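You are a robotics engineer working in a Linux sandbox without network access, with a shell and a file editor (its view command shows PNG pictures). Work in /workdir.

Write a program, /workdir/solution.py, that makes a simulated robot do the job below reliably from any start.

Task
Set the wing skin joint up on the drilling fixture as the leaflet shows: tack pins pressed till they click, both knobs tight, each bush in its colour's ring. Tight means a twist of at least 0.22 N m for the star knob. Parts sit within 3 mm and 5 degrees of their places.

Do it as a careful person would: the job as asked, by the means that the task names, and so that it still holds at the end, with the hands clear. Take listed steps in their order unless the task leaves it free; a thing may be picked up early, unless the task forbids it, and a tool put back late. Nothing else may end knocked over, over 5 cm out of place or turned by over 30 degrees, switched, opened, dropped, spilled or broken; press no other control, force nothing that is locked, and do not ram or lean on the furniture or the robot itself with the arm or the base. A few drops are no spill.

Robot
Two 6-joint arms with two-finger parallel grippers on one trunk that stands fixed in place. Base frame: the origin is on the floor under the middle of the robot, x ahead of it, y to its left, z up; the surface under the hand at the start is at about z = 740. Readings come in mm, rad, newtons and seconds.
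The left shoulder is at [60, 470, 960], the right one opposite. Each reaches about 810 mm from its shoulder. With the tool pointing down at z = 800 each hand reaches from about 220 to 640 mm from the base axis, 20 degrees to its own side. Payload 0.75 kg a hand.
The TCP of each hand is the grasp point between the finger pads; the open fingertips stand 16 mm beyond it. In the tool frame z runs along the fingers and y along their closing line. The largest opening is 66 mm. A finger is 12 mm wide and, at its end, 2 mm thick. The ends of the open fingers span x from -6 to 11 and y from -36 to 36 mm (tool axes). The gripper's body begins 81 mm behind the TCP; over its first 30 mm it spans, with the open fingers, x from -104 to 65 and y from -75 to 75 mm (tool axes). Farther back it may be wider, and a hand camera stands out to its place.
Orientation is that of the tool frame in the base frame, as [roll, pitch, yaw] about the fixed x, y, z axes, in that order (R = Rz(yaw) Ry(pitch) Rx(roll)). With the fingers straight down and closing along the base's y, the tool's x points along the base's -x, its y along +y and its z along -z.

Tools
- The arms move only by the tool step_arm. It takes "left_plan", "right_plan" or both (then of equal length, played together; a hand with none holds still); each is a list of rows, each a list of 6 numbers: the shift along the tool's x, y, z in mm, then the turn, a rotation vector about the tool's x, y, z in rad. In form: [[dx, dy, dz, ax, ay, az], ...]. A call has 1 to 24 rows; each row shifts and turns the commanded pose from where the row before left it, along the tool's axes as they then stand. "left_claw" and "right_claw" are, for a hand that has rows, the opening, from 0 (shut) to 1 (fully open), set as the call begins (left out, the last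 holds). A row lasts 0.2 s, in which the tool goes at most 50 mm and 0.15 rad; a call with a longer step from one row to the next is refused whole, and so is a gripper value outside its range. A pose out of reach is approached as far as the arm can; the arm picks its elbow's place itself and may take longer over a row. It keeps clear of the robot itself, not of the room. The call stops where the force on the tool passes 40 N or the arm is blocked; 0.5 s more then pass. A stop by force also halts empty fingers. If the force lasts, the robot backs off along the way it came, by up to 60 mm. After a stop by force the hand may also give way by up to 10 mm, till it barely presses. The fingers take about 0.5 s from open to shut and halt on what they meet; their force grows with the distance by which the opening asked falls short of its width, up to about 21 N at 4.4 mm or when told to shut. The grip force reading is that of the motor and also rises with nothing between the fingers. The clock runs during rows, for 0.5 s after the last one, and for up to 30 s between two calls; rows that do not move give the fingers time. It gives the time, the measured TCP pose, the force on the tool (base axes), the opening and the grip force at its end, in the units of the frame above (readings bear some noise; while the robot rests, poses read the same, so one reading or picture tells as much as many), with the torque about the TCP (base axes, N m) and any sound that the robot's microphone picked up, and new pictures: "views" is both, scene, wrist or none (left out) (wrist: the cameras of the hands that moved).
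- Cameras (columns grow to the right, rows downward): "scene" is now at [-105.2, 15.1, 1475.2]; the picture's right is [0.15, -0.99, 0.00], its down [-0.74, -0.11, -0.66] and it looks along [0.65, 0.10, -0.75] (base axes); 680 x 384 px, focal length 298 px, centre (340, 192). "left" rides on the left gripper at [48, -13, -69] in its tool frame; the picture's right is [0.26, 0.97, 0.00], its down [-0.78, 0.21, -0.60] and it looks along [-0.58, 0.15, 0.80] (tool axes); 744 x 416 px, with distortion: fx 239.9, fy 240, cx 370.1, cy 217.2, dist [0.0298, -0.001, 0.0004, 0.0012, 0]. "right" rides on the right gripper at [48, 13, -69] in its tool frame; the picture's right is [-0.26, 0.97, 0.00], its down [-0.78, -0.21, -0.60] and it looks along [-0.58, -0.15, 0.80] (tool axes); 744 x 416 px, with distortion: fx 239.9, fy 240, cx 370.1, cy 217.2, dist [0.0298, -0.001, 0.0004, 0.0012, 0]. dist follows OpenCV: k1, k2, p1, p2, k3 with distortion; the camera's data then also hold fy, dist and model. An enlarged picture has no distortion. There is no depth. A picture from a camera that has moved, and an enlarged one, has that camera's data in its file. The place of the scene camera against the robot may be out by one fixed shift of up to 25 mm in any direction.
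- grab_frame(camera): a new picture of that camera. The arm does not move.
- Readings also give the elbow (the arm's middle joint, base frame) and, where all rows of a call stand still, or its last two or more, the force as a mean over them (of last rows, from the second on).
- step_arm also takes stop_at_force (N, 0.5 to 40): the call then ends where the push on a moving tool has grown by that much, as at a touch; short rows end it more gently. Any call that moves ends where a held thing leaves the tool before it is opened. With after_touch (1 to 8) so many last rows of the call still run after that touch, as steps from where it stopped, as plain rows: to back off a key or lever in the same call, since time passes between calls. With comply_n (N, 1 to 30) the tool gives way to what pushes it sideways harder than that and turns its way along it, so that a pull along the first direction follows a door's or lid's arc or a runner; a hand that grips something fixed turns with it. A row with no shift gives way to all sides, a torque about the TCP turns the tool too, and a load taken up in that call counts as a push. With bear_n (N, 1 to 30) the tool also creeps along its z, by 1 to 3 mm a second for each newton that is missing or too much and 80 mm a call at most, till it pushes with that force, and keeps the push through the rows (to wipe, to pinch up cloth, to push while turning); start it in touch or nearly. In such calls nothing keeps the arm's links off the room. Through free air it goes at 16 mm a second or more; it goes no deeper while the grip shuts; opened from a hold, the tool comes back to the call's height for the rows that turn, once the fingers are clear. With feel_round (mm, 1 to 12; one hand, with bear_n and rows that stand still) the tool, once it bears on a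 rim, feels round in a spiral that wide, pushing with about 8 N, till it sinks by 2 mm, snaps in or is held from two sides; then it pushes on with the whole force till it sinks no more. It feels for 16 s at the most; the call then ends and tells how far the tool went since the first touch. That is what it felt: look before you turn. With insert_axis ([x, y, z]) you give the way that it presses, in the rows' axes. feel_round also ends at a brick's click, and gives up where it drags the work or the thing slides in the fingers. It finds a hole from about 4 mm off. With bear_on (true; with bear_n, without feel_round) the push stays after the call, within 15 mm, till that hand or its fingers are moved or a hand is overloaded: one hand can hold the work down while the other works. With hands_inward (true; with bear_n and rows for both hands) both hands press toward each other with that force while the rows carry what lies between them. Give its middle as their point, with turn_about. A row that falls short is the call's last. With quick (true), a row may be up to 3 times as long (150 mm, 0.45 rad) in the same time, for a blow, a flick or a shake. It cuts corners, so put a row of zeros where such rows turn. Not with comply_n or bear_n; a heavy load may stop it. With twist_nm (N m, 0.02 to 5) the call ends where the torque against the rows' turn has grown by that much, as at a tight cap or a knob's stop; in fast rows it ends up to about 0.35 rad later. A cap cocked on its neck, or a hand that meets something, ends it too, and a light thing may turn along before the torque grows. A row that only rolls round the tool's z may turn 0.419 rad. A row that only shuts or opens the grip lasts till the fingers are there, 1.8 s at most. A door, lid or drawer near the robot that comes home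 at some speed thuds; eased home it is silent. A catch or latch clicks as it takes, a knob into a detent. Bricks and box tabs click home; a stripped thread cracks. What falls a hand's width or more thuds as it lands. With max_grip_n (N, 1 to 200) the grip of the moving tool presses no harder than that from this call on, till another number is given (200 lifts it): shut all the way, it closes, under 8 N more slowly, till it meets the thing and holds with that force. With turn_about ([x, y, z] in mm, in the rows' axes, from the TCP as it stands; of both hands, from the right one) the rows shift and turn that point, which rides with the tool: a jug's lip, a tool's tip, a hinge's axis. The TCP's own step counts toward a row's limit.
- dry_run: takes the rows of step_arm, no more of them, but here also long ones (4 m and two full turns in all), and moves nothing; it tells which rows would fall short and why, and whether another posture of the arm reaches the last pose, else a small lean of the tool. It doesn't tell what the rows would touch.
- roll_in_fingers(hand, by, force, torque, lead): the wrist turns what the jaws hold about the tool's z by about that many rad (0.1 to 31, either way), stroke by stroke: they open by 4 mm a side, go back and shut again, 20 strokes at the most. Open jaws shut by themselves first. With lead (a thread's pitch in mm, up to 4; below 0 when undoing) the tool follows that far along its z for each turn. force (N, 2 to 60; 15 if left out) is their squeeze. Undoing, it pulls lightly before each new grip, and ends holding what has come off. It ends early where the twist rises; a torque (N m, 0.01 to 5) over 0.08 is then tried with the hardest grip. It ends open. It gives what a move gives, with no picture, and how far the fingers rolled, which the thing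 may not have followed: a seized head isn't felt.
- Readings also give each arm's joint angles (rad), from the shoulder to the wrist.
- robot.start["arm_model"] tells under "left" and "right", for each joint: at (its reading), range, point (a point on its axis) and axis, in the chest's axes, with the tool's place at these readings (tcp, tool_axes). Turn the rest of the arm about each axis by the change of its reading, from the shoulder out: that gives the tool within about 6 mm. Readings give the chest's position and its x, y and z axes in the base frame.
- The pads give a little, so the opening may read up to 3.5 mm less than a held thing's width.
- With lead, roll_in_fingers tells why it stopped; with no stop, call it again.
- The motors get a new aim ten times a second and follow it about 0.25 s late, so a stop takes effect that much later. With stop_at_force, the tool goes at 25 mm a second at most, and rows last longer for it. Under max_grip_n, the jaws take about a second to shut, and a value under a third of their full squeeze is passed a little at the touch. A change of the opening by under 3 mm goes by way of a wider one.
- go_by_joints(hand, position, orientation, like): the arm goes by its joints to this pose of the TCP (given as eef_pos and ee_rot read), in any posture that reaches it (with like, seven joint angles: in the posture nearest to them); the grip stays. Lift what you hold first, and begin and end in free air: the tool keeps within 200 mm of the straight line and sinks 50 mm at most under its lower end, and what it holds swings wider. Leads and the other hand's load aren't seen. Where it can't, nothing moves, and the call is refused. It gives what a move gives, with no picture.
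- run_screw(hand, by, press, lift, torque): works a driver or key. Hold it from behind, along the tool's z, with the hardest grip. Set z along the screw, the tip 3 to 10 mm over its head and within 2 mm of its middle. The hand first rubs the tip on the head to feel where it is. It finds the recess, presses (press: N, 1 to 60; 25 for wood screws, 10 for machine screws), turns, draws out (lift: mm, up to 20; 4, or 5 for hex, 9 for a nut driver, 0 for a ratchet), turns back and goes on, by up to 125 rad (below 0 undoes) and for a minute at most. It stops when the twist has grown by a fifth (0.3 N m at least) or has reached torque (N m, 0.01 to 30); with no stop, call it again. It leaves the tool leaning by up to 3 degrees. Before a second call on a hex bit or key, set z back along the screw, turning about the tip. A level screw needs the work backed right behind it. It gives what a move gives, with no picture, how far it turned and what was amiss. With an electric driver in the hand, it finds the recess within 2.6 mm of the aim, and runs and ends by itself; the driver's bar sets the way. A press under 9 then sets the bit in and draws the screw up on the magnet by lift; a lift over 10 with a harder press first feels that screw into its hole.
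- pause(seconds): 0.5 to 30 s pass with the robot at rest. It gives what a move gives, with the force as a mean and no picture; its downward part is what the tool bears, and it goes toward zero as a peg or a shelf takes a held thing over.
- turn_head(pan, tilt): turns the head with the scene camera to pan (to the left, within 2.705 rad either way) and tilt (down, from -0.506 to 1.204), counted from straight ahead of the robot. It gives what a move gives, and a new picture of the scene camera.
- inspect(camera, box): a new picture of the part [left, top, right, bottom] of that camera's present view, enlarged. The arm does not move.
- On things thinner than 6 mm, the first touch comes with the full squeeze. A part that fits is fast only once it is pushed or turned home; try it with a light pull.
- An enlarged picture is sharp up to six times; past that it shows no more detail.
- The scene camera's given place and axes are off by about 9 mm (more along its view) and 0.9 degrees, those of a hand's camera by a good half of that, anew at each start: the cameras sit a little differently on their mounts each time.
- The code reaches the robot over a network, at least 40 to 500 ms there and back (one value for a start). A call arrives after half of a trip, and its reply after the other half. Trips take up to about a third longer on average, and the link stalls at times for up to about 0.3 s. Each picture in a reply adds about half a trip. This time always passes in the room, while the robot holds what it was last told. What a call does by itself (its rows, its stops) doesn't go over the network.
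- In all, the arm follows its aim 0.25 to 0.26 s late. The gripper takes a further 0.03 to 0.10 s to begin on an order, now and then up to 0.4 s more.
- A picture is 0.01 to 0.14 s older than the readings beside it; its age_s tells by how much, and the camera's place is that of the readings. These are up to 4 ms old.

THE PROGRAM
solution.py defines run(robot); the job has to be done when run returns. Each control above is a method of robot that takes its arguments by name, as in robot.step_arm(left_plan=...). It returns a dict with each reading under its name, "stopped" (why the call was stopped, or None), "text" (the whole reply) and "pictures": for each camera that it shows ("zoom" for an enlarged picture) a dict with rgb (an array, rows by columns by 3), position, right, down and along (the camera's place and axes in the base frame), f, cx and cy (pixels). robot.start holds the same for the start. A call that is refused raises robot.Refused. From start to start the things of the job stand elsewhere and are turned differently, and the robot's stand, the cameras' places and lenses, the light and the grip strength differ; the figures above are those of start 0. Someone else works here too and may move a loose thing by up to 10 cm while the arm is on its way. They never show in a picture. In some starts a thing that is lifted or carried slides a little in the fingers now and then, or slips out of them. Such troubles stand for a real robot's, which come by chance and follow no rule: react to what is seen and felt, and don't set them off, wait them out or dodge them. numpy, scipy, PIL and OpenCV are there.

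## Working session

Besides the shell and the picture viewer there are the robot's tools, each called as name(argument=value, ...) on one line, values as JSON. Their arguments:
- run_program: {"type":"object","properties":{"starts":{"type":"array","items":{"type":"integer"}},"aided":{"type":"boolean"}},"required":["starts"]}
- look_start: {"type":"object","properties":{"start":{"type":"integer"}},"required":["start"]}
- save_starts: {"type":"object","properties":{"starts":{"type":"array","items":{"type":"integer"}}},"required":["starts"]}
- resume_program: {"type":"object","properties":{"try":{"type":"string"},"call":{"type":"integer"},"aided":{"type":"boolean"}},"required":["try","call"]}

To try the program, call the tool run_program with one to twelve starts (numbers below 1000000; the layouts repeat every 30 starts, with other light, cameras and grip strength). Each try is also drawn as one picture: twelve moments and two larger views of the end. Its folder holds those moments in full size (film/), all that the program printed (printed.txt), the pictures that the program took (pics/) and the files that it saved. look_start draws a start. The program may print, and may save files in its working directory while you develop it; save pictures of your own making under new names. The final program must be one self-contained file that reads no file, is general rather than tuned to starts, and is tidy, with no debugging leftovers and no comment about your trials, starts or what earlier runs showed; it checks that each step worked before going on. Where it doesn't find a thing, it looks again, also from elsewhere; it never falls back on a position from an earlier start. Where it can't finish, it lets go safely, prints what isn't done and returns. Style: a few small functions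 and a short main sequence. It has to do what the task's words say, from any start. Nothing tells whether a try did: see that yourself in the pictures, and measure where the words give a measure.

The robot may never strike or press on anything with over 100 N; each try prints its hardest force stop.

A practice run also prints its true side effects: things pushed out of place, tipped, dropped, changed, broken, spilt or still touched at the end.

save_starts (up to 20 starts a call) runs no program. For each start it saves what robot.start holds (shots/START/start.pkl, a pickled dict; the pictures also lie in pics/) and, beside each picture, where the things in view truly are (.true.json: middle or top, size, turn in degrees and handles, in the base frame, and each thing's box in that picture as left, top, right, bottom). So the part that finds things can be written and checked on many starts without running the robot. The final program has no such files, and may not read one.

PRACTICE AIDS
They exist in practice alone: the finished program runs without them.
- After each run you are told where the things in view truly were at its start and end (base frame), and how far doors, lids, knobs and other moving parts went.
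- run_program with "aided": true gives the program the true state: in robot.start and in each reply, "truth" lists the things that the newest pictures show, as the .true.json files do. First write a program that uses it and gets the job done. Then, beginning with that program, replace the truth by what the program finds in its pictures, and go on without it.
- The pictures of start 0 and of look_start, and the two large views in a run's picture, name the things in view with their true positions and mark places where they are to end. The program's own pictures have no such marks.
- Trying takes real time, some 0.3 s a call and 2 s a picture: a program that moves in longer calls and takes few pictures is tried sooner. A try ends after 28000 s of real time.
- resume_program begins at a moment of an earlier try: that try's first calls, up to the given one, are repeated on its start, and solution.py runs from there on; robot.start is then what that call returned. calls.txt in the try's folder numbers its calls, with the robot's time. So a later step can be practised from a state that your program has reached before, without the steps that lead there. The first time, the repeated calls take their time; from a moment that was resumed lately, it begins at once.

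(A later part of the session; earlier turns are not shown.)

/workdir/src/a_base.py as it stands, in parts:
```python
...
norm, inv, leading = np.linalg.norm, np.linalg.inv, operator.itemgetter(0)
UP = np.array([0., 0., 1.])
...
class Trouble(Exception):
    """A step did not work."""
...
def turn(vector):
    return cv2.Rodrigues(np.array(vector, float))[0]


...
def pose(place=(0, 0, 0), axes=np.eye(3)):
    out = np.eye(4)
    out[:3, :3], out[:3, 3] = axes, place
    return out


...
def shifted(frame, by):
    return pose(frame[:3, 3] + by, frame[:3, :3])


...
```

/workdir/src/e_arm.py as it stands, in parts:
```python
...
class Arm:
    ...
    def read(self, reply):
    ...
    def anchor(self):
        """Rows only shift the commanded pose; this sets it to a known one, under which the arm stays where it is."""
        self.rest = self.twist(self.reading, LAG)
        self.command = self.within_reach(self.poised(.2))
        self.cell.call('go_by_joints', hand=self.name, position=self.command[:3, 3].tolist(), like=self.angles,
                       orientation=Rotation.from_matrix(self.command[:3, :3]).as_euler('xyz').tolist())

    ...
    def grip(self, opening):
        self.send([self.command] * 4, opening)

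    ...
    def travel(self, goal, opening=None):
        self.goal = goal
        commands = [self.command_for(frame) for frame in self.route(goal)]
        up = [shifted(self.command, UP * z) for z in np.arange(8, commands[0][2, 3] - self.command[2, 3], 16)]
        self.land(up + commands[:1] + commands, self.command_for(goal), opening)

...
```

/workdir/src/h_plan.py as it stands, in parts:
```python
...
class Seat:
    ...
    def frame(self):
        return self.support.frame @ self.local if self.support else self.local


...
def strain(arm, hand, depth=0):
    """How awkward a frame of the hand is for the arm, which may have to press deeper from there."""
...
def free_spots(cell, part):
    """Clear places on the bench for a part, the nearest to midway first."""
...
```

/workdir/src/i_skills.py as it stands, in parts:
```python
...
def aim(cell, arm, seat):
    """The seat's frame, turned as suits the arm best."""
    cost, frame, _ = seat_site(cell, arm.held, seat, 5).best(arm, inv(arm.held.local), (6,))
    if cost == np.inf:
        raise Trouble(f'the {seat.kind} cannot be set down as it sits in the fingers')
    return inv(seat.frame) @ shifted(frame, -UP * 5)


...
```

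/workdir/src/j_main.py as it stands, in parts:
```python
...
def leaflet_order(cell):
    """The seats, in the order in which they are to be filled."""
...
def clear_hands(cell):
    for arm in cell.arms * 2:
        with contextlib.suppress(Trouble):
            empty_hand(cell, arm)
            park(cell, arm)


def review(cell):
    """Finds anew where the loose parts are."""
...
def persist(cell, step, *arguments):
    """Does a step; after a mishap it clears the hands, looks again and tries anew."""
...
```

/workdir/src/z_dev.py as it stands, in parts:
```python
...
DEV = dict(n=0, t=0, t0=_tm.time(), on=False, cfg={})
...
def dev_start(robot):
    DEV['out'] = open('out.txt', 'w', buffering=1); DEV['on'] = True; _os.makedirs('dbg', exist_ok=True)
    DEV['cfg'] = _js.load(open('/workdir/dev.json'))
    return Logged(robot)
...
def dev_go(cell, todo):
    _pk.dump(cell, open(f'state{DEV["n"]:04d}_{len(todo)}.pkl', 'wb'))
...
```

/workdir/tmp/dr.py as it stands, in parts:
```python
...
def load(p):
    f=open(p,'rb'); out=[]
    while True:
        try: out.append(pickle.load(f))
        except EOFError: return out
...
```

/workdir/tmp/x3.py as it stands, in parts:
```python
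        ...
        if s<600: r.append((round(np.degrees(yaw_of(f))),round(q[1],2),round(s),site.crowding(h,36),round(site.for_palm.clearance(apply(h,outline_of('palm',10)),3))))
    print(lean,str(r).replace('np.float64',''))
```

```bash
cd /workdir && cat >> src/z_dev.py <<'E'

_run, _insert = run, insert
def insert(cell, arm, seat):
    drops = DEV.setdefault('drops', str(DEV['cfg'].get('drop', '')).split(','))
    if arm.held.kind in drops and seat.support is cell.things[0]:
        drops.remove(arm.held.kind); part = arm.held; rnd = np.random.default_rng(DEV['n'] + DEV['cfg'].get('seed', 0))
        spot = seat.frame[:3, 3] + np.r_[rnd.uniform(-1, 1, 2) * 25, 0] if DEV['cfg'].get('over') else free_spots(cell, part)[rnd.integers(12)][:3, 3] + (25, 0, 0)
        hand = arm.hand.frame if strain(arm, shifted(arm.hand.frame, spot + UP * 70 - part.place)) < 99 else seat.frame @ aim(cell, arm, seat) @ inv(part.local)
        hand = hand @ pose(axes=turn((.15, rnd.uniform(-.4, .1), 0)))
        arm.travel(shifted(hand, spot + UP * (DEV['cfg'].get('over', 0) + 50) - (hand @ part.local)[:3, 3]))
        arm.grip(66); arm.grip(0)
        raise Trouble('dev drop')
    _insert(cell, arm, seat)
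def run(robot):
    cfg = _js.load(open('/workdir/dev.json'))
    if 'state' not in cfg: return _run(robot)
    robot = dev_start(robot); cell = _pk.load(open('/workdir/runs/' + cfg['state'], 'rb')); cell.robot = robot
    DEV['n'] = cfg.get('call', int(cfg['state'].split('state')[1][:4]))
    todo = list(leaflet_order(cell))[-int(cfg['state'].split('_')[-1][:-4]):][:cfg.get('count', 99)]
    try:
        if 'call' in cfg:
            for arm in cell.arms: arm.read(robot.start); arm.anchor()
            clear_hands(cell); review(cell)
        for seat in todo:
            dev_go(cell, todo[todo.index(seat):])
            cell.placed.append(persist(cell, fill, seat))
            if seat.kind == 'knob' and not cfg.get('loose'): persist(cell, tighten, cell.placed[-1], seat)
    except Trouble as trouble: print('Not done', trouble)
    clear_hands(cell)
E
grep -h -B12 "!! .*left the tool" runs/0[23]*/out.txt | grep -E "====|!!" | sed 's/np.float64//; s/  */ /g' | cut -c1-100 | tail -40
```

```text
 140 361 284 ==== stringer [305. 45. 740.] -> [492. 41. 772.] cost 2.1 ('left', (25.0), 20)
 151 384 295 !! the left arm stopped: stopped in row 1 (left hand): the held thing left the tool; th
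 71 203 166 ==== skin [577. 301. 740.] -> [463. 36. 768.] cost 5.7 ('left', (5.0), 20)
 81 228 179 !! the left arm stopped: stopped in row 2 (left hand): the held thing left the tool; the
 112 290 240 ==== spacer [ 304. -381. 740.] -> [278. -3. 740.] cost 0.4 ('right', (1.0), 38)
 121 314 253 !! the right arm stopped: stopped in row 1 (right hand): the held thing left the tool; 
 217 546 439 ==== knob [ 335. -476. 740.] -> [ 445. -158. 819.] cost 0.4 ('right', (1.0), 49)
 228 574 455 !! the right arm stopped: stopped in row 9 (right hand): the held thing left the tool; 
 78 209 184 ==== spacer [ 602. -461. 740.] -> [ 498. -119. 776.] cost 0.2 ('right', (5.0), 38)
 91 247 205 !! the right arm stopped: stopped in row 1 (right hand): the held thing left the tool; t
 131 333 250 ==== spacer [327. 1. 740.] -> [492. 196. 776.] cost 0.1 ('left', (1.0), 38)
 145 379 272 !! the left arm stopped: stopped in row 6 (left hand): the held thing left the tool; th
 352 999 719 ==== knob [393. 489. 740.] -> [492. 196. 819.] cost 0.3 ('left', (1.0), 49)
 365 1035 740 !! the left arm stopped: stopped in row 12 (left hand): the held thing left the tool; 
 159 460 370 ==== skin [493. 229. 740.] -> [339. 0. 740.] cost 0.2 ('left', (5.0), 20)
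 171 495 397 !! the left arm stopped: stopped in row 9 (left hand): the held thing left the tool; th
 49 138 115 ==== board [301. 377. 740.] -> [502. 79. 752.] cost 2.0 ('left', (10.0), 66)
 60 169 131 !! the left arm stopped: stopped in row 11 (left hand): the held thing left the tool; th
 68 185 145 ==== board [370. 371. 740.] -> [502. 79. 752.] cost 1.3 ('left', (10.0), 66)
 77 211 160 !! the left arm stopped: stopped in row 6 (left hand): the held thing left the tool; the
 135 339 252 ==== skin [621. 314. 740.] -> [540. 78. 768.] cost 2.7 ('left', (25.0), 20)
 146 364 266 !! the left arm stopped: stopped in row 8 (left hand): the held thing left the tool; th
 778 2102 1724 ==== yellow [ 561. -235. 740.] -> [485. 29. 783.] cost 2.6 ('right', (35.0), 36)
 791 2138 1750 !! the right arm stopped: stopped in row 1 (right hand): the held thing left the tool
 466 1086 905 ==== jig [327. -6. 740.] -> [490. 111. 800.] cost 0.7 ('left', (15.0), 66.0)
 479 1124 927 !! the left arm stopped: stopped in row 6 (left hand): the held thing left the tool; t
```

```bash
cd /workdir && ls && wc -l src/*.py && ls runs | tail -12
```

```text
build.py
dev.json
dev.py
mont.py
old
pics
runs
shots
solution.py
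src
start0
tmp
    73 src/a_base.py
    61 src/b_parts.py
   136 src/b_solid.py
   248 src/c_fit.py
    42 src/d_kin.py
    22 src/e0.py
    31 src/e1.py
    33 src/e2.py
    26 src/e3.py
   209 src/e_arm.py
   162 src/f_survey.py
   174 src/g_cell.py
   166 src/h_plan.py
   330 src/i_skills.py
   209 src/j_main.py
    18 src/log.py
    95 src/z_dev.py
  2035 total
028_start6
028_start7
028_start9
029_start11
029_start12
029_start13
029_start16
030_start13
031_start10
031_start12
031_start13
031_start16
```

```bash
cd /workdir && cat src/a_base.py src/b_solid.py src/b_parts.py
```

```text
"""Sets the wing skin joint up on the drilling fixture.

Every part has a solid model whose edges are fitted to the pictures. The fits tell where the
parts lie, how they sit in the fingers and where the hands truly are. Units: mm, rad, N.
"""
import contextlib
import functools
import itertools
import operator

import cv2
import numpy as np
from scipy.ndimage import gaussian_filter1d, maximum_filter1d
from scipy.spatial import ConvexHull
from scipy.spatial.transform import Rotation

cv2.setNumThreads(1)
norm, inv, leading = np.linalg.norm, np.linalg.inv, operator.itemgetter(0)
UP = np.array([0., 0., 1.])
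TABLE = 740.
BENCH = np.array([230., 630.])


class Trouble(Exception):
    """A step did not work."""


# ---------------------------------------------------------------- poses

def turn(vector):
    return cv2.Rodrigues(np.array(vector, float))[0]


def turn_of(matrix):
    return Rotation.from_matrix(matrix).as_rotvec()


def pose(place=(0, 0, 0), axes=np.eye(3)):
    out = np.eye(4)
    out[:3, :3], out[:3, 3] = axes, place
    return out


def flat(x, y, z, yaw=0.):
    return pose((x, y, z), turn(UP * yaw))


def apply(frame, points):
    return np.asarray(points) @ frame[:3, :3].T + frame[:3, 3]


def shifted(frame, by):
    return pose(frame[:3, 3] + by, frame[:3, :3])


def nudged(frame, twist):
    """The frame shifted and turned about its own origin, along the base's axes."""
    return pose(frame[:3, 3] + twist[:3], turn(twist[3:]) @ frame[:3, :3])


def gap(start, end):
    """The twist that nudges one frame onto another."""
    return np.r_[end[:3, 3] - start[:3, 3], turn_of(end[:3, :3] @ start[:3, :3].T)]


def yaw_of(frame):
    return np.arctan2(frame[1, 0], frame[0, 0])


def unit(vectors):
    return vectors / (norm(vectors, axis=-1, keepdims=True) + 1e-12)


# ---------------------------------------------------------------- solid models

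COLOURS = dict(wood=(215, 170, 125), plate=(76, 83, 96), steel=(144, 141, 137), alu=(168, 166, 168),
               green=(144, 167, 86), red=(157, 46, 33), brown=(145, 94, 66), blue=(71, 100, 192),
               yellow=(250, 212, 59), white=(255, 253, 250), brass=(165, 120, 36), copper=(165, 75, 28),
               black=(55, 55, 57), grey=(100, 102, 106), hole=(50, 35, 28), paper=(215, 212, 198))


class Hull:
    """A convex solid."""

    def __init__(self, points, colour, edges=True):
        self.points = np.array(points, float)
        self.colour, self.has_edges = colour, edges
        hull = ConvexHull(self.points)
        self.planes = np.unique(hull.equations.round(6), axis=0)
        self.middle = self.points.mean(0)
        self.reach = norm(self.points - self.middle, axis=1).max()
        self.lines = [self.points[list(set(hull.simplices[i]) & set(hull.simplices[j]))]
                      for i in range(len(hull.simplices)) for j in hull.neighbors[i]
                      if i < j and hull.equations[i, :3] @ hull.equations[j, :3] < .9]

    def edges(self, eye, step):
        return [along_line(a, b, step) for a, b in self.lines]

    def hit(self, eye, rays):
        """Distance along each ray to the surface, and the normal's upward part there."""
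        slope = rays @ self.planes[:, :3].T + 1e-12
        far = -(self.planes[:, :3] @ eye + self.planes[:, 3]) / slope
        entry = np.where(slope < 0, far, -np.inf)
        near = entry.max(1)
        inside = (near <= np.where(slope > 0, far, np.inf).min(1)) & (near > 0)
        return np.where(inside, near, np.inf), self.planes[entry.argmax(1), :3]


class Rod:
    """An upright cylinder; with no height it is a painted ring or a hole's mouth."""

    def __init__(self, x, y, radius, low, high, colour, edges='tsb'):
        self.xy, self.radius, self.low, self.high = np.array([x, y], float), radius, low, high
        self.colour, self.has_edges, self.lines = colour, edges, []
        self.middle = np.r_[x, y, (low + high) / 2]
        self.reach = np.hypot(radius, (high - low) / 2)
        self.points = np.array([(x + radius * np.cos(a), y + radius * np.sin(a), z)
                                for a in np.arange(16) * np.pi / 8 for z in (low, high)])

    def edges(self, eye, step):
        angle = np.linspace(0, 2 * np.pi, int(np.clip(8 * self.radius / step, 10, 60)), endpoint=False)
        out = np.c_[np.cos(angle), np.sin(angle), 0 * angle]
        found = [(np.r_[self.xy, z] + self.radius * out, np.cross(UP, out))
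                 for z, key in ((self.high, 't'), (self.low, 'b')) if key in self.has_edges]
        dx, dy = eye[:2] - self.xy
        if 's' in self.has_edges and np.hypot(dx, dy) > 1.2 * self.radius:
            for side in (-1, 1):
                a = np.arctan2(dy, dx) + side * np.arccos(self.radius / np.hypot(dx, dy))
                xy = self.xy + self.radius * np.array([np.cos(a), np.sin(a)])
                found.append(along_line(np.r_[xy, self.low], np.r_[xy, self.high], step * .7))
        return found

    def hit(self, eye, rays):
        off = eye[:2] - self.xy
        a, b = (rays[:, :2] ** 2).sum(1) + 1e-12, rays[:, :2] @ off
        square = b * b - a * (off @ off - self.radius ** 2)
        root = np.sqrt(np.abs(square))
        caps = np.sort((np.array([self.low, self.high]) - eye[2]) / (rays[:, 2:] + 1e-12), axis=1)
        wall = (-b - root) / a
        near = np.maximum(wall, caps[:, 0])
        inside = (square > 0) & (near <= np.minimum((root - b) / a, caps[:, 1])) & (near > 0)
        radial = np.c_[(off + rays[:, :2] * wall[:, None]) / self.radius, 0 * a]
        return np.where(inside, near, np.inf), np.where((wall > caps[:, 0])[:, None], radial, -np.sign(rays[:, 2:]) * UP)


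def along_line(a, b, step):
    count = int(norm(b - a) / step + .4)
    share = (np.arange(count)[:, None] + .5) / max(count, 1)
    return a + share * (b - a), np.tile(unit(b - a), (count, 1))


def box(x, y, length, width, low, high, colour, edges=True):
    corners = itertools.product((x - length / 2, x + length / 2), (y - width / 2, y + width / 2), (low, high))
    return Hull(list(corners), colour, edges)


def disc(x, y, radius, z, colour='hole', layer=2):
    return Rod(x, y, radius, z - .05, z + .02 * layer, colour, 't')


class Body:
    """A rigid thing made of solids. Its frame is given in its parent's, if it has one."""

    def __init__(self, kind, frame=np.eye(4), parent=None):
        self.kind, self.local, self.parent = kind, frame, parent
        self.handle, self.width = GRIPS.get(kind, (None, None))

    @property
    def solids(self):
        return MODELS.get(self.kind, [])

    @property
    def frame(self):
        return self.parent.frame @ self.local if self.parent else self.local

    @frame.setter
    def frame(self, value):
        self.local = inv(self.parent.frame) @ value if self.parent else value

    @property
    def place(self):
        return self.frame[:3, 3]

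    @property
    def middle(self):
        return apply(self.frame, outline_of(self.kind, 12).mean(0))

    @property
    def upright(self):
        return self.frame[2, 2] > .85

    def attach(self, parent):
        frame, self.parent = self.frame, parent
        self.frame = frame

    def rides_on(self, other):
        return self is other or bool(self.parent and self.parent.rides_on(other))

    def outline(self, step=12):
        return apply(self.frame, outline_of(self.kind, step))


@functools.lru_cache(None)
def outline_of(kind, step):
    """Points all along the edges of a model."""
    return np.concatenate([solid.points for solid in MODELS[kind]]
                          + [along_line(a, b, step)[0] for solid in MODELS[kind] for a, b in solid.lines])


SIDES = (-1, 1)
CORNERS = list(itertools.product(SIDES, SIDES))
RINGS = [(-50, 16, 'yellow'), (50, -16, 'yellow'), (50, 16, 'blue'), (-50, -16, 'blue'),
         (0, 16, 'white'), (0, -16, 'white')]
LONG = dict(board=85, skin=100, stringer=155, jig=155)
BUSHES = ('blue', 'yellow', 'white')
GRIPS = dict(board=((0, 0, 10), 50), skin=((0, 12, 13), 4), stringer=((0, 0, 13), 4), jig=((0, 0, 8.5), 58),
             pin=((0, 0, 40), 12.8), spacer=((0, 0, 13), 22), knob=((0, 0, 20.5), 37),
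             **{colour: ((0, 0, 38), 20) for colour in BUSHES})
BLOCK_HOLES = list(itertools.product((-92, -46, 0, 46, 92), (-25, 25)))


def fixture_model():
    solids = [Hull([(x * (185 - a), y * (85 - b), z) for x, y in CORNERS for a, b in ((0, 10), (10, 0), (3, 3))
                    for z in (0, 11.8)], 'plate')]
    for x in SIDES:
        solids += [box(100 * x, 0, 30, 160, 11.8, 28, 'steel'), box(155 * x, 0, 40, 58, 11.8, 31.7, 'steel'),
                   Rod(155 * x, 0, 3.9, 31.7, 88, 'steel', 's')]
    for x, y in CORNERS:
        solids += [disc(100 * x, 21 * y, 3.2, 28), Rod(100 * x, 58 * y, 3, 28, 37.5, 'steel', 's'),
                   box(72.5 * x, 30 * y, 25, 8, 11.8, 22, 'steel'), Rod(166 * x, 66 * y, 5.3, 12, 16, 'steel', '')]
    return solids


def knob_model():
    lobe = [(0, 0)] + [(side * a, r) for a, r in ((.07, 19.8), (.26, 17.2), (np.pi / 6, 14.6)) for side in SIDES]
    return [Hull([(r * np.cos(a + k * np.pi / 3), r * np.sin(a + k * np.pi / 3), z) for a, r in lobe for z in (11.4, 26)],
                 'black') for k in range(6)] + [Rod(0, 0, 10.8, 0, 11.4, 'steel', 'sb'), disc(0, 0, 4.5, 26), disc(0, 0, 3.4, 0)]


def finger_model(side):
    tip = itertools.product((-2.2, 7.9), (0, 1.37 * side), (16,))
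    middle = itertools.product((-18.45, 16.85), (4.4 * side, 22.2 * side), (-30,))
    root = [(x, y * side, z) for x, z in ((-18, -29), (18.5, -29), (26, -41), (-24, -55), (28, -50), (-22, -85), (19, -85))
            for y in (2.5, 27)]
    return [Hull([*tip, *middle], 'black'), Hull(root, 'black', False)]


MODELS = {
    'fixture': fixture_model(),
    'board': [box(0, 0, 168.6, 49.3, 0, 15.2, 'brown')],
    'skin': [box(0, 0, 250, 74.8, 0, 3.6, 'alu'), box(0, 12, 160, 3.9, 3.6, 23.5, 'alu')]
            + [disc(100 * x, y, 3.4, 3.6) for x in SIDES for y in (20, -17)],
    'stringer': [box(0, 0, 344, 58.2, 0, 3.7, 'green'), box(0, 0, 250, 3.8, 3.7, 23.4, 'green')]
                + [disc(100 * x, 21 * y, 3.4, 3.7) for x, y in CORNERS] + [disc(155 * x, 0, 4.4, 3.7) for x in SIDES],
    'jig': [box(0, 0, 150, 58, 0, 12, 'red'), box(0, 0, 344, 22, 0, 12, 'red')] + [disc(155 * x, 0, 4.4, 12) for x in SIDES]
           + [disc(x, y, 12.4, 12, colour, 1) for x, y, colour in RINGS] + [disc(x, y, 6.8, 12) for x, y, _ in RINGS],
    'block': [box(0, 0, 228, 92, 0, 32, 'grey')] + [disc(x, y, 7.1, 32) for x, y in BLOCK_HOLES],
    'pin': [Rod(0, 0, 6.35, 17.7, 51, 'copper'), Rod(0, 0, 3.1, 51, 59.5, 'steel', 'st'), Rod(0, 0, 2.8, 1, 18, 'steel', 'sb')],
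    'spacer': [Rod(0, 0, 11, 0, 24, 'brass'), disc(0, 0, 4.4, 24), disc(0, 0, 4.4, 0)],
    'knob': knob_model(),
    'leaflet': [Hull([(x, y + z * .52, z) for x in (-213, 213) for y in (0, 4) for z in (low, low + 52)], 'paper')
                for low in range(0, 260, 52)],
    'palm': [box(0, 0, 50, 150, -115, -81, 'black', False), box(50, 0, 30, 56, -111, -62, 'black', False),
             box(-62, 0, 84, 50, -150, -81, 'black', False), box(0, 0, 64, 64, -230, -110, 'black', False)],
    'link': [box(0, 0, 76, 76, -30, 330, 'black', False)],
    **{('finger', side): finger_model(side) for side in SIDES},
    **{colour: [Rod(0, 0, 10, 29, 42, colour), Rod(0, 0, 6, 0, 29, 'steel', 's'), disc(0, 0, 3.3, 42)] for colour in BUSHES},
}
```

```bash
cd /workdir && cat src/c_fit.py src/d_kin.py src/f_survey.py
```

```text
# ---------------------------------------------------------------- fitting models to pictures

def tone(rgb):
    """Colour coordinates in which brightness counts less than hue."""
    level = np.log(np.maximum(np.asarray(rgb, np.float32), 0) + 25)
    return level - .6 * level.mean(-1, keepdims=True)


class View:
    """A picture, taken by the camera that a body stands for."""

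    def __init__(self, picture, camera):
        self.camera, self.f = camera, picture['f']
        self.centre = np.array([picture['cx'], picture['cy']]) - .5
        self.rgb = picture['rgb']
        self.smooth = cv2.GaussianBlur(self.rgb.astype(np.float32), (0, 0), .8)
        self.size = np.array(self.rgb.shape[1::-1])
        some = self.smooth[::8, ::8].reshape(-1, 3)
        wood = some[(norm(unit(some) - unit(np.array(COLOURS['wood'])), axis=1) < .06) & (some[:, 0] > 90)]
        self.gain = COLOURS['wood'] / np.median(wood, axis=0) if len(wood) > 150 else np.full(3, 1.15)

    def masks(self):
        """For each of the COLOURS, the pixels that it explains about as well as any other, in light or shade."""
        seen = tone(self.smooth * self.gain)
        off = {name: np.minimum(*(norm(seen - tone(np.multiply(rgb, shade)), axis=2) for shade in (1, .62)))
               for name, rgb in COLOURS.items()}
        least = np.min(list(off.values()), axis=0)
        masks = {name: distance < np.minimum(least + .07, .4) for name, distance in off.items()}
        return {**masks, 'print': ~masks['wood']}

    def project(self, points):
        seen = apply(inv(self.camera.frame), points)
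        return self.f * seen[..., :2] / np.maximum(seen[..., 2:], 1e-3) + self.centre

    def rays(self, pixels):
        pixels = np.atleast_2d(pixels)
        return unit(np.c_[(pixels - self.centre) / self.f, np.ones(len(pixels))] @ self.camera.frame[:3, :3].T)

    def on_level(self, pixels, z):
        rays = self.rays(pixels)
        return self.camera.place + rays * (z - self.camera.place[2]) / rays[:, 2:]

    def shows(self, pixels, margin=3):
        return ((pixels > margin) & (pixels < self.size - 1 - margin)).all(-1)

    def colours(self, pixels):
        grid = np.asarray(pixels, np.float32).reshape(len(pixels), -1, 2)
        found = cv2.remap(self.smooth, grid[..., 0], grid[..., 1], cv2.INTER_CUBIC, borderMode=cv2.BORDER_REPLICATE)
        return found.reshape(pixels.shape[:-1] + (3,))

    def flow(self, points, motion):
        """Pixel motion of points, for each of their motions (points x motions x 3)."""
        axes = self.camera.frame[:3, :3]
        seen, motion = ((points - self.camera.place) @ axes)[:, None], motion @ axes
        return self.f / seen[..., 2:] * (motion[..., :2] - seen[..., :2] / seen[..., 2:] * motion[..., 2:])


def cast(eye, rays, bodies):
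    """Depth, expected colour and body index of what each ray meets first."""
    depth = np.where(rays[:, 2] < -.05, (TABLE - 6 - eye[2]) / np.minimum(rays[:, 2], -.05), 1e4)
    colour, owner = np.tile(np.array(COLOURS['wood'], float), (len(rays), 1)), np.full(len(rays), -1)
    for index, body in enumerate(bodies):
        frame = body.frame
        start, ways = apply(inv(frame), eye), rays @ frame[:3, :3]
        for solid in body.solids:
            to = solid.middle - start
            near = np.flatnonzero(to @ to - np.maximum(ways @ to, 0) ** 2 <= solid.reach ** 2)
            if len(near):
                far, normal = solid.hit(start, ways[near])
                first = far < depth[near]
                shade = .6 + .4 * (normal[first] @ frame[2, :3])
                near = near[first]
                depth[near], owner[near] = far[first], index
                colour[near] = shade[:, None] * COLOURS[solid.colour]
    return depth, colour, owner


class Edges:
    """Points on the visible edges of some bodies in a view, with the colour step expected across each."""

    def __init__(self, view, bodies, scene, spacing=7):
        self.view, eye, parts = view, view.camera.place, [(np.zeros((0, 3)), np.zeros((0, 3)), np.zeros(0, int))]
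        for index, body in enumerate(bodies):
            frame = body.frame
            start = apply(inv(frame), eye)
            for solid in body.solids:
                if solid.has_edges:
                    step = max(spacing * norm(solid.middle - start) / view.f, .5)
                    parts += [(apply(frame, p), t @ frame[:3, :3].T, np.full(len(p), index))
                              for p, t in solid.edges(start, step)]
        points, tangents, owner = map(np.concatenate, zip(*parts))
        keep = view.shows(view.project(points), 5) & ((points - eye) @ view.camera.frame[:3, 2] > 15)
        points, tangents, owner = points[keep], tangents[keep], owner[keep]
        pixels = view.project(points)
        way = view.flow(points, tangents[:, None])[:, 0]
        normal = unit(way) @ np.array([[0., 1], [-1, 0]])
        depth, colour, _ = cast(eye, view.rays(np.r_[pixels, pixels + 1.5 * normal, pixels - 1.5 * normal]), scene)
        colour = colour.reshape(3, -1, 3)
        step, far = colour[1] - colour[2], norm(points - eye, axis=1)
        keep = (depth[:len(far)] > far - .6) & (norm(step, axis=1) > 14) & (norm(way, axis=1) > .15 * view.f / far)
        self.points, self.pixels, self.normal, self.step = points[keep], pixels[keep], normal[keep], unit(step[keep])
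        self.owner = np.array(bodies + [None])[owner[keep]]

    def strength(self, reach):
        """How well the picture shows the expected step, at each whole offset along the normals."""
        if not len(self.pixels):
            return np.zeros((0, 2 * reach + 1))
        line = self.pixels[:, None] + np.arange(-reach - 1, reach + 2)[:, None] * self.normal[:, None]
        side = 2 * self.normal[:, None, ::-1] * (1, -1)
        left, right = self.view.colours(line + side), self.view.colours(line - side)
        mean = (left + right + self.view.colours(line)) / 3
        slope = (mean[:, 2:] - mean[:, :-2]) / 2
        size = norm(slope, axis=2)
        fitting = np.maximum((slope * self.step[:, None]).sum(2), .35 * size)
        crossing = norm(left - right, axis=2)[:, 1:-1] / 4
        return fitting * size ** 2 / (size ** 2 + 3 * crossing ** 2 + 1e-6) * self.view.shows(line[:, 1:-1], 1)


def peaks(strength):
    """Edge quality from 0 to 1 at the strength's local maxima, and their offsets between pixels."""
    before, after = np.roll(strength, 1, 1), np.roll(strength, -1, 1)
    top = (strength >= before) & (strength > after) & (strength > 2)
    top[:, [0, -1]] = False
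    fine = np.clip((after - before) / (2 * (2 * strength - before - after) + 1e-6), -.5, .5)
    return top * strength ** 2 / (strength ** 2 + 36), fine + np.arange(strength.shape[1]) - strength.shape[1] // 2


def search(quality, slopes, start, weight, random):
    """The parameters that put most points on edges: a cross-entropy search within the prior."""
    reach, rows = quality.shape[1] // 2, np.arange(len(quality))
    mean, spread = np.zeros(len(start)), np.eye(len(start)) * 1.1
    for _ in range(14):
        trials = mean + random.standard_normal((300, len(start))) @ spread.T
        trials[0], trials[1] = mean, 0
        moves = trials @ slopes.T
        blur = np.clip(.3 * np.sqrt(moves.var(0).mean()), 1, 8)
        field = gaussian_filter1d(maximum_filter1d(quality, 2 * int(blur) + 1, axis=1), blur * .7, axis=1, mode='constant')
        score = field[rows, np.clip(np.rint(moves).astype(int) + reach, 0, 2 * reach)] @ weight
        order = np.argsort(.5 * ((trials + start) ** 2).sum(1) - score)
        best = trials[order[:30]]
        spread = np.linalg.cholesky(.75 * np.atleast_2d(np.cov((best - mean).T)) + .25 * spread @ spread.T
                                    + 1e-9 * np.eye(len(start)))
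        mean = best[:12].mean(0)
    return mean


def loose(shift, tilt, axes=np.eye(3), pivot=(0, 0, 0)):
    """A prior: twists of one standard deviation, as columns. Tilts are in degrees, about a pivot off the origin."""
    sigma = np.r_[np.broadcast_to(shift, 3), np.radians(np.broadcast_to(tilt, 3))]
    twists = np.kron(np.eye(2), axes) * sigma
    twists[:3] += np.cross(pivot, twists[3:].T).T
    return twists[:, sigma > 0]


class Fit:
    """Moves the free bodies, within their priors, till the bodies' edges lie on those of the views."""

    def __init__(self, views, bodies, scene, free, rounds=2, seed=0):
        self.views, self.bodies, self.scene, self.free = views, bodies, scene, free
        self.first = {body: body.local for body in free}
        ends = np.cumsum([0] + [prior.shape[1] for prior in free.values()])
        self.span = {body: slice(a, b) for body, a, b in zip(free, ends, ends[1:])}
        self.x, self.info = np.zeros(ends[-1]), np.eye(ends[-1])
        random = np.random.default_rng(seed)
        self.move(random.standard_normal(len(self.x)) * .8 * bool(seed))
        for scale in (1, .35, .2)[:rounds]:
            edges, slopes, weight = self.linearise(9)
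            if len(slopes) >= 8:
                reach = int(np.clip(3 * scale * np.percentile(norm(slopes, axis=1), 80), 6, 110))
                quality = peaks(np.concatenate([e.strength(reach) for e in edges]))[0]
                self.move(scale * search(quality, slopes * scale, self.x * scale, weight * .5, random))
        for width in (2.2, 1.2):
            self.refine(width)

    def linearise(self, spacing):
        edges = [Edges(view, self.bodies, self.scene, spacing) for view in self.views]
        slopes = []
        for e in edges:
            motion = np.zeros((len(e.points), len(self.x), 3))
            for body, prior in self.free.items():
                share = np.array([owner.rides_on(body) for owner in e.owner], float) - e.view.camera.rides_on(body)
                arm = (e.points - body.place)[:, None]
                motion[:, self.span[body]] = share[:, None, None] * (prior[:3].T + np.cross(prior[3:].T, arm))
            slopes.append((e.view.flow(e.points, motion) * e.normal[:, None]).sum(2))
        self.owner = np.concatenate([e.owner for e in edges])
        self.source = np.concatenate([np.full(len(e.owner), i) for i, e in enumerate(edges)])
        group = np.array([self.bodies.index(o) for o in self.owner], int) * len(edges) + self.source
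        coarse = np.concatenate([.3 * e.view.f / norm(e.points - e.view.camera.place, axis=1) for e in edges])
        weight = np.minimum(1, np.sqrt(120 / np.maximum(np.bincount(group), 1)))[group]
        return edges, np.concatenate(slopes), weight / np.maximum(coarse, 1) ** 2

    def move(self, by):
        self.x = self.x + by
        for body in sorted(self.free, key=lambda b: -sum(b.rides_on(other) for other in self.free)):
            body.frame = nudged(body.frame, self.free[body] @ by[self.span[body]])

    def refine(self, width):
        self.edges, slopes, weight = self.linearise(6)
        quality, offset = peaks(np.concatenate([e.strength(7) for e in self.edges]))
        by, rows = np.zeros(len(self.x)), np.arange(len(slopes))
        for _ in range(8):
            miss = offset - (slopes @ by)[:, None]
            trust = quality * np.exp(-.5 * (miss / width) ** 2)
            pick = trust.argmax(1)
            pull = slopes.T * (trust[rows, pick] * weight)
            self.info = pull @ slopes + np.eye(len(by))
            by = np.linalg.solve(self.info, pull @ offset[rows, pick] - self.x)
        self.miss = miss[rows, pick]
        self.found = (np.abs(self.miss) < 1.6) & (quality[rows, pick] > .2)
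        self.move(by)

    def support(self, body=None, view=None):
        """The share and the number of edge points that the pictures bear out."""
        mine = np.array([body is None or owner is body for owner in self.owner], bool)
        if view is not None:
            mine &= self.source == self.views.index(view)
        return self.found[mine].sum() / max(mine.sum(), 1), int(self.found[mine].sum())

    def spread(self, body):
        """The covariance that is left of the body's twist."""
        part = self.span[body]
        return self.free[body] @ inv(self.info)[part, part] @ self.free[body].T

    def undo(self):
        for body, frame in self.first.items():
            body.local = frame

    def again(self, seed, free=()):
        """The better of this fit and one that begins elsewhere, or has other priors."""
        last = {body: body.local for body in self.free}
        self.undo()
        other = Fit(self.views, self.bodies, self.scene, {**self.free, **dict(free)}, seed=seed)
        if other.merit() > self.merit() + .04:
            return other
        for body, frame in last.items():
            body.local = frame
        return self

    def merit(self):
        return self.support(self.bodies[0])[0] + self.support()[0] - self.x @ self.x / 400


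def camera_frame(picture):
    axes = Rotation.from_matrix(np.c_[picture['right'], picture['down'], picture['along']]).as_matrix()
    return pose(picture['position'], axes)


# ---------------------------------------------------------------- kinematics

UPPER, ELBOW_BEND, FOREARM, HAND = 305.85, .1961, 300., 199.75
LOWEST, HIGHEST = np.array([-3., -1.75, .1, -2.9, .12, -2.95]), np.array([3., 1.225, 3., 2.9, 2.1, 2.95])


def about(axis, angle):
    c, s = np.cos(angle), np.sin(angle)
    return np.array([[c, 0, s], [0, 1, 0], [-s, 0, c]] if axis == 'y' else [[c, -s, 0], [s, c, 0], [0, 0, 1]])


def links(shoulder, q):
    """The frames of the six joints, and the tool's."""
    frames, frame = [], pose(shoulder)
    offsets = (0 * UP, 0 * UP, UPPER * about('y', ELBOW_BEND)[:, 2], 0 * UP, FOREARM * UP, 0 * UP)
    for axis, angle, offset in zip('zyyzyz', q, offsets):
        frame = frame @ pose(offset, about(axis, angle))
        frames.append(frame)
    return frames + [frame @ pose(HAND * UP)]


def jacobian(shoulder, q):
    *frames, tool = links(shoulder, q)
    axes = np.array([frame[:3, column] for frame, column in zip(frames, (2, 1, 1, 2, 1, 2))])
    return np.c_[np.cross(axes, [tool[:3, 3] - frame[:3, 3] for frame in frames]), axes].T


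def joints_for(shoulder, tool):
    """The joint angles for a tool frame, elbow up, and the distance from the shoulder to the wrist."""
    x, y, z = wrist = tool[:3, 3] - HAND * tool[:3, 2] - shoulder
    stretch = norm(wrist)
    inner = np.arccos(np.clip((UPPER ** 2 + stretch ** 2 - FOREARM ** 2) / (2 * UPPER * stretch), -1, 1))
    outer = np.arccos(np.clip((stretch ** 2 - UPPER ** 2 - FOREARM ** 2) / (2 * UPPER * FOREARM), -1, 1))
    q = [np.arctan2(y, x), np.arctan2(np.hypot(x, y), z) - inner - ELBOW_BEND, outer + ELBOW_BEND]
    r = (about('z', q[0]) @ about('y', q[1] + q[2])).T @ tool[:3, :3]
    q += [np.arctan2(r[1, 2], r[0, 2]), np.arccos(np.clip(r[2, 2], -1, 1)), np.arctan2(r[2, 1], -r[2, 0])]
    return np.array(q), stretch


def hand_axes(heading, lean):
    """Fingers down, leaning forward along the heading, with the camera on their near side."""
    return about('z', heading) @ about('y', np.pi - lean)
# ---------------------------------------------------------------- finding things

MAP_CORNER, MAP_SIZE = np.array([100., -820.]), np.array([900, 1640])
TURNS = dict(fixture=2, block=2, board=2, stringer=2, jig=2, skin=1, leaflet=1, knob=6)
TUMBLES = dict(spacer=[np.pi / 2], pin=[np.pi / 2], knob=[np.pi / 2, .92, np.pi],
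               **{colour: [1.48, np.pi] for colour in BUSHES})
WANTED = dict(fixture=1, jig=1, stringer=1, board=1, skin=2, block=1, leaflet=1,
              pin=4, knob=2, spacer=2, blue=2, yellow=2, white=2)


def paint(image, points, value):
    """Fills the outline of some points, given as columns and rows."""
    cv2.fillConvexPoly(image, cv2.convexHull(np.rint(np.clip(points, -3e3, 3e3) * 8).astype(np.int32)), value, shift=3)


class Relief:
    """The heights of some bodies, seen from above."""

    def __init__(self, bodies, middle=(550, 0), reach=900, cell=4.):
        self.corner, self.cell, self.widened = np.array(middle[:2]) - reach, cell, {}
        self.heights = np.full((int(2 * reach / cell),) * 2, TABLE, np.float32)
        solids = [apply(body.frame, solid.points) for body in bodies for solid in body.solids]
        for corners in sorted(solids, key=lambda corners: corners[:, 2].max()):
            paint(self.heights, (corners[:, :2] - self.corner) / cell, corners[:, 2].max())

    def clearance(self, points, margin):
        """How high the points are, at the least, above all that is within a margin of them."""
        if margin not in self.widened:
            size = 2 * round(margin / self.cell) + 1
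            self.widened[margin] = cv2.dilate(self.heights, cv2.getStructuringElement(cv2.MORPH_ELLIPSE, (size, size)))
        at = np.clip(np.rint((points[..., :2] - self.corner) / self.cell), 0, len(self.heights) - 1).astype(int)
        return (points[..., 2] - self.widened[margin][at[..., 1], at[..., 0]]).min(-1)


def evidence(view, body, scene):
    """The share of the body's visible pixels that look more like it than like what is behind it."""
    corners = view.project(apply(body.frame, np.concatenate([solid.points for solid in body.solids])))
    low, high = np.maximum(corners.min(0), 0), np.minimum(corners.max(0), view.size - 1)
    if (high - low < 2).any():
        return 0., 0
    pixels = np.stack(np.meshgrid(*np.linspace(low, high, 30).T), -1).reshape(-1, 2)
    others = [other for other in scene if other is not body]
    _, with_it, owner = cast(view.camera.place, view.rays(pixels), [body] + others)
    pixels, with_it = pixels[owner == 0], with_it[owner == 0]
    without = cast(view.camera.place, view.rays(pixels), others)[1]
    telling = norm(tone(with_it) - tone(without), axis=1) > .15
    seen = tone(view.gain * view.colours(pixels)) if len(pixels) else with_it
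    like, unlike = norm(seen - tone(with_it), axis=1), norm(seen - tone(without), axis=1)
    return ((like < unlike) & (like < .4))[telling].sum() / max(telling.sum(), 1), telling.sum()


def unexplained(view, scene, colour):
    """The pixels of a colour that no known thing accounts for."""
    covered = {name: np.zeros(view.size[::-1], np.uint8) for name in COLOURS}
    for body in scene:
        for solid in body.solids:
            corners = apply(body.frame, solid.points)
            if ((corners - view.camera.place) @ view.camera.frame[:3, 2] > 5).all():
                paint(covered[solid.colour], view.project(corners), 1)
    mask = view.masks[colour] | view.masks['grey'] & (colour == 'black')
    for name, area in covered.items():
        anything = name in (colour, 'paper', 'black') or colour == 'print'
        mask = mask & ~((cv2.dilate(area, np.ones((3, 3))) > 0) & (view.masks[name] | anything))
    return mask.astype(np.float32)


def colour_map(views, scene, colour, heights, cell):
    """From above: where something unknown of a colour may reach through the given heights."""
    xs, ys = (corner + np.arange(0, size, cell) for corner, size in zip(MAP_CORNER, MAP_SIZE))
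    points = np.stack(np.broadcast_arrays(xs[None], ys[:, None], TABLE + np.reshape(heights, (-1, 1, 1))), -1)
    found = np.zeros(points.shape[1:3], np.float32)
    for view in views:
        mask = unexplained(view, scene, colour)
        layers = [cv2.remap(mask, layer[..., 0], layer[..., 1], cv2.INTER_LINEAR)
                  for layer in view.project(points).astype(np.float32)]
        found = np.maximum(found, np.min(layers, axis=0))
    return found


def stencil(shape, frame, cell):
    """A filter that answers to the colour of the shape's first solid, with none of it around."""
    reach = int(max(norm(apply(frame, solid.points)[:, :2], axis=1).max() for solid in shape) / cell) + 5
    inside, whole = np.zeros((2, 2 * reach + 1, 2 * reach + 1), np.float32)
    for solid in sorted(shape, key=lambda solid: apply(frame, solid.points)[:, 2].max()):
        corners = apply(frame, solid.points)[:, :2] / cell + reach
        paint(inside, corners, float(solid.colour == shape[0].colour))
        paint(whole, corners, 1)
    around = cv2.dilate(whole, np.ones((9, 9))) - cv2.dilate(whole, np.ones((3, 3)))
    return inside / inside.sum() - .6 * around / around.sum()


def guesses(kind, views, scene, region):
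    """The frames on the bench where a thing of this kind is most likely to stand."""
    shape = [box(0, 20, 426, 40, -1, 0, 'print')] if kind == 'leaflet' else MODELS[kind]
    main = shape[0]
    cell = 4 if main.reach > 50 else 2
    seen = colour_map(views, scene, main.colour, np.percentile(main.points[:, 2], (0, 100)), cell)
    yaws = np.arange(0, 2 * np.pi / TURNS[kind], .1 if cell > 2 else .26) if kind in TURNS else [0.]
    if kind == 'leaflet':
        yaws = -np.pi / 2 + np.arange(-.5, .5, .03)
    scores = np.array([cv2.filter2D(seen, -1, stencil(shape, flat(0, 0, 0, yaw), cell),
                                    borderType=cv2.BORDER_CONSTANT) for yaw in yaws])
    best, frames = np.ascontiguousarray(scores.max(0)), []
    places = MAP_CORNER + cell * np.stack(np.indices(best.shape)[::-1], -1)
    best[((places < region[0]) | (places > region[1])).any(-1)] = 0
    while len(frames) < (14 if kind in TUMBLES else 3) and best.max() > .15:
        at = np.unravel_index(best.argmax(), best.shape)
        frames.append(flat(*places[at], TABLE, yaws[scores[:, at[0], at[1]].argmax()]))
        best[norm(places - places[at], axis=-1) < max(14, main.reach / 4)] = 0
    return frames


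def patches(kind, views, scene, region):
    """Places in line with the largest unexplained patches of a small part's colour, each with its camera's place."""
    found = []
    for view in views:
        highlight = np.ones((int(3 * view.f / (view.camera.place[2] - TABLE)) * 2 + 1,) * 2)
        mask = cv2.morphologyEx(unexplained(view, scene, MODELS[kind][0].colour), cv2.MORPH_CLOSE, highlight)
        mask = cv2.morphologyEx(mask, cv2.MORPH_OPEN, np.ones((3, 3)))
        _, _, stats, pixels = cv2.connectedComponentsWithStats(mask.astype(np.uint8))
        for count, place in zip(stats[1:, -1], view.on_level(pixels, TABLE + 10)[1:]):
            area = count * (norm(place - view.camera.place) / view.f) ** 2
            if 40 < area < 2000 and ((place[:2] > region[0]) & (place[:2] < region[1])).all():
                found.append((area, place, view.camera.place))
    return [patch[1:] for patch in sorted(found, key=lambda patch: -patch[0])[:6]]


def postures(kind, tilt, count=12):
    """Frames of a small part tipped over by a tilt, in all headings, with the middle of its colour at the origin."""
    middle = np.mean([solid.middle for solid in MODELS[kind] if solid.colour == MODELS[kind][0].colour], axis=0)
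    headings = np.arange(count) * 2 * np.pi / count if np.sin(tilt) > .5 else (0, .35, .7) if kind == 'knob' else (0,)
    return [pose(axes=about('z', heading) @ about('y', tilt) @ about('z', np.pi / 6)) @ pose(-middle) for heading in headings]


def grounded(kind, frame, eye, relief):
    """The frames along a line of sight at which a thing rests on what is below it."""
    points = apply(frame, outline_of(kind, 12))
    middle = points.mean(0)
    shifts = np.outer(np.arange(-20, 130), (eye - middle) / (eye - middle)[2])
    room = relief.clearance(middle + (points - middle) * (.7, .7, 1) + shifts[:, None], 0)
    return [shifted(frame, shift) for shift in shifts[(-.5 < room) & (room <= .5)]]


def resting(body, shift, turning):
    """The prior of a thing at rest: it is level if it stands on the bench, and elsewhere it may lean."""
    leans = not body.upright or abs(body.place[2] - TABLE) > 2
    return loose((shift, shift, leans * .8), (2 * leans, 2 * leans, turning * (body.kind in TURNS or not body.upright)),
                 pivot=body.middle - body.place)


def coverage(body, views, scene):
    """How well, from 0 to 1, the colours in the views speak for a body."""
    share, count = np.transpose([evidence(view, body, scene) for view in views])
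    return share @ count / (count.sum() + 10)


def likeness(body, views, scene, prior):
    """Fits a body to the views; tells from 0 to 1 how well they show it there."""
    views = [view for view in views if view.shows(view.project(body.place), -60)]
    if not views:
        return 0.
    return Fit(views, [body], scene + [body] * (body not in scene), {body: prior}).support()[0] * coverage(body, views, scene)
```

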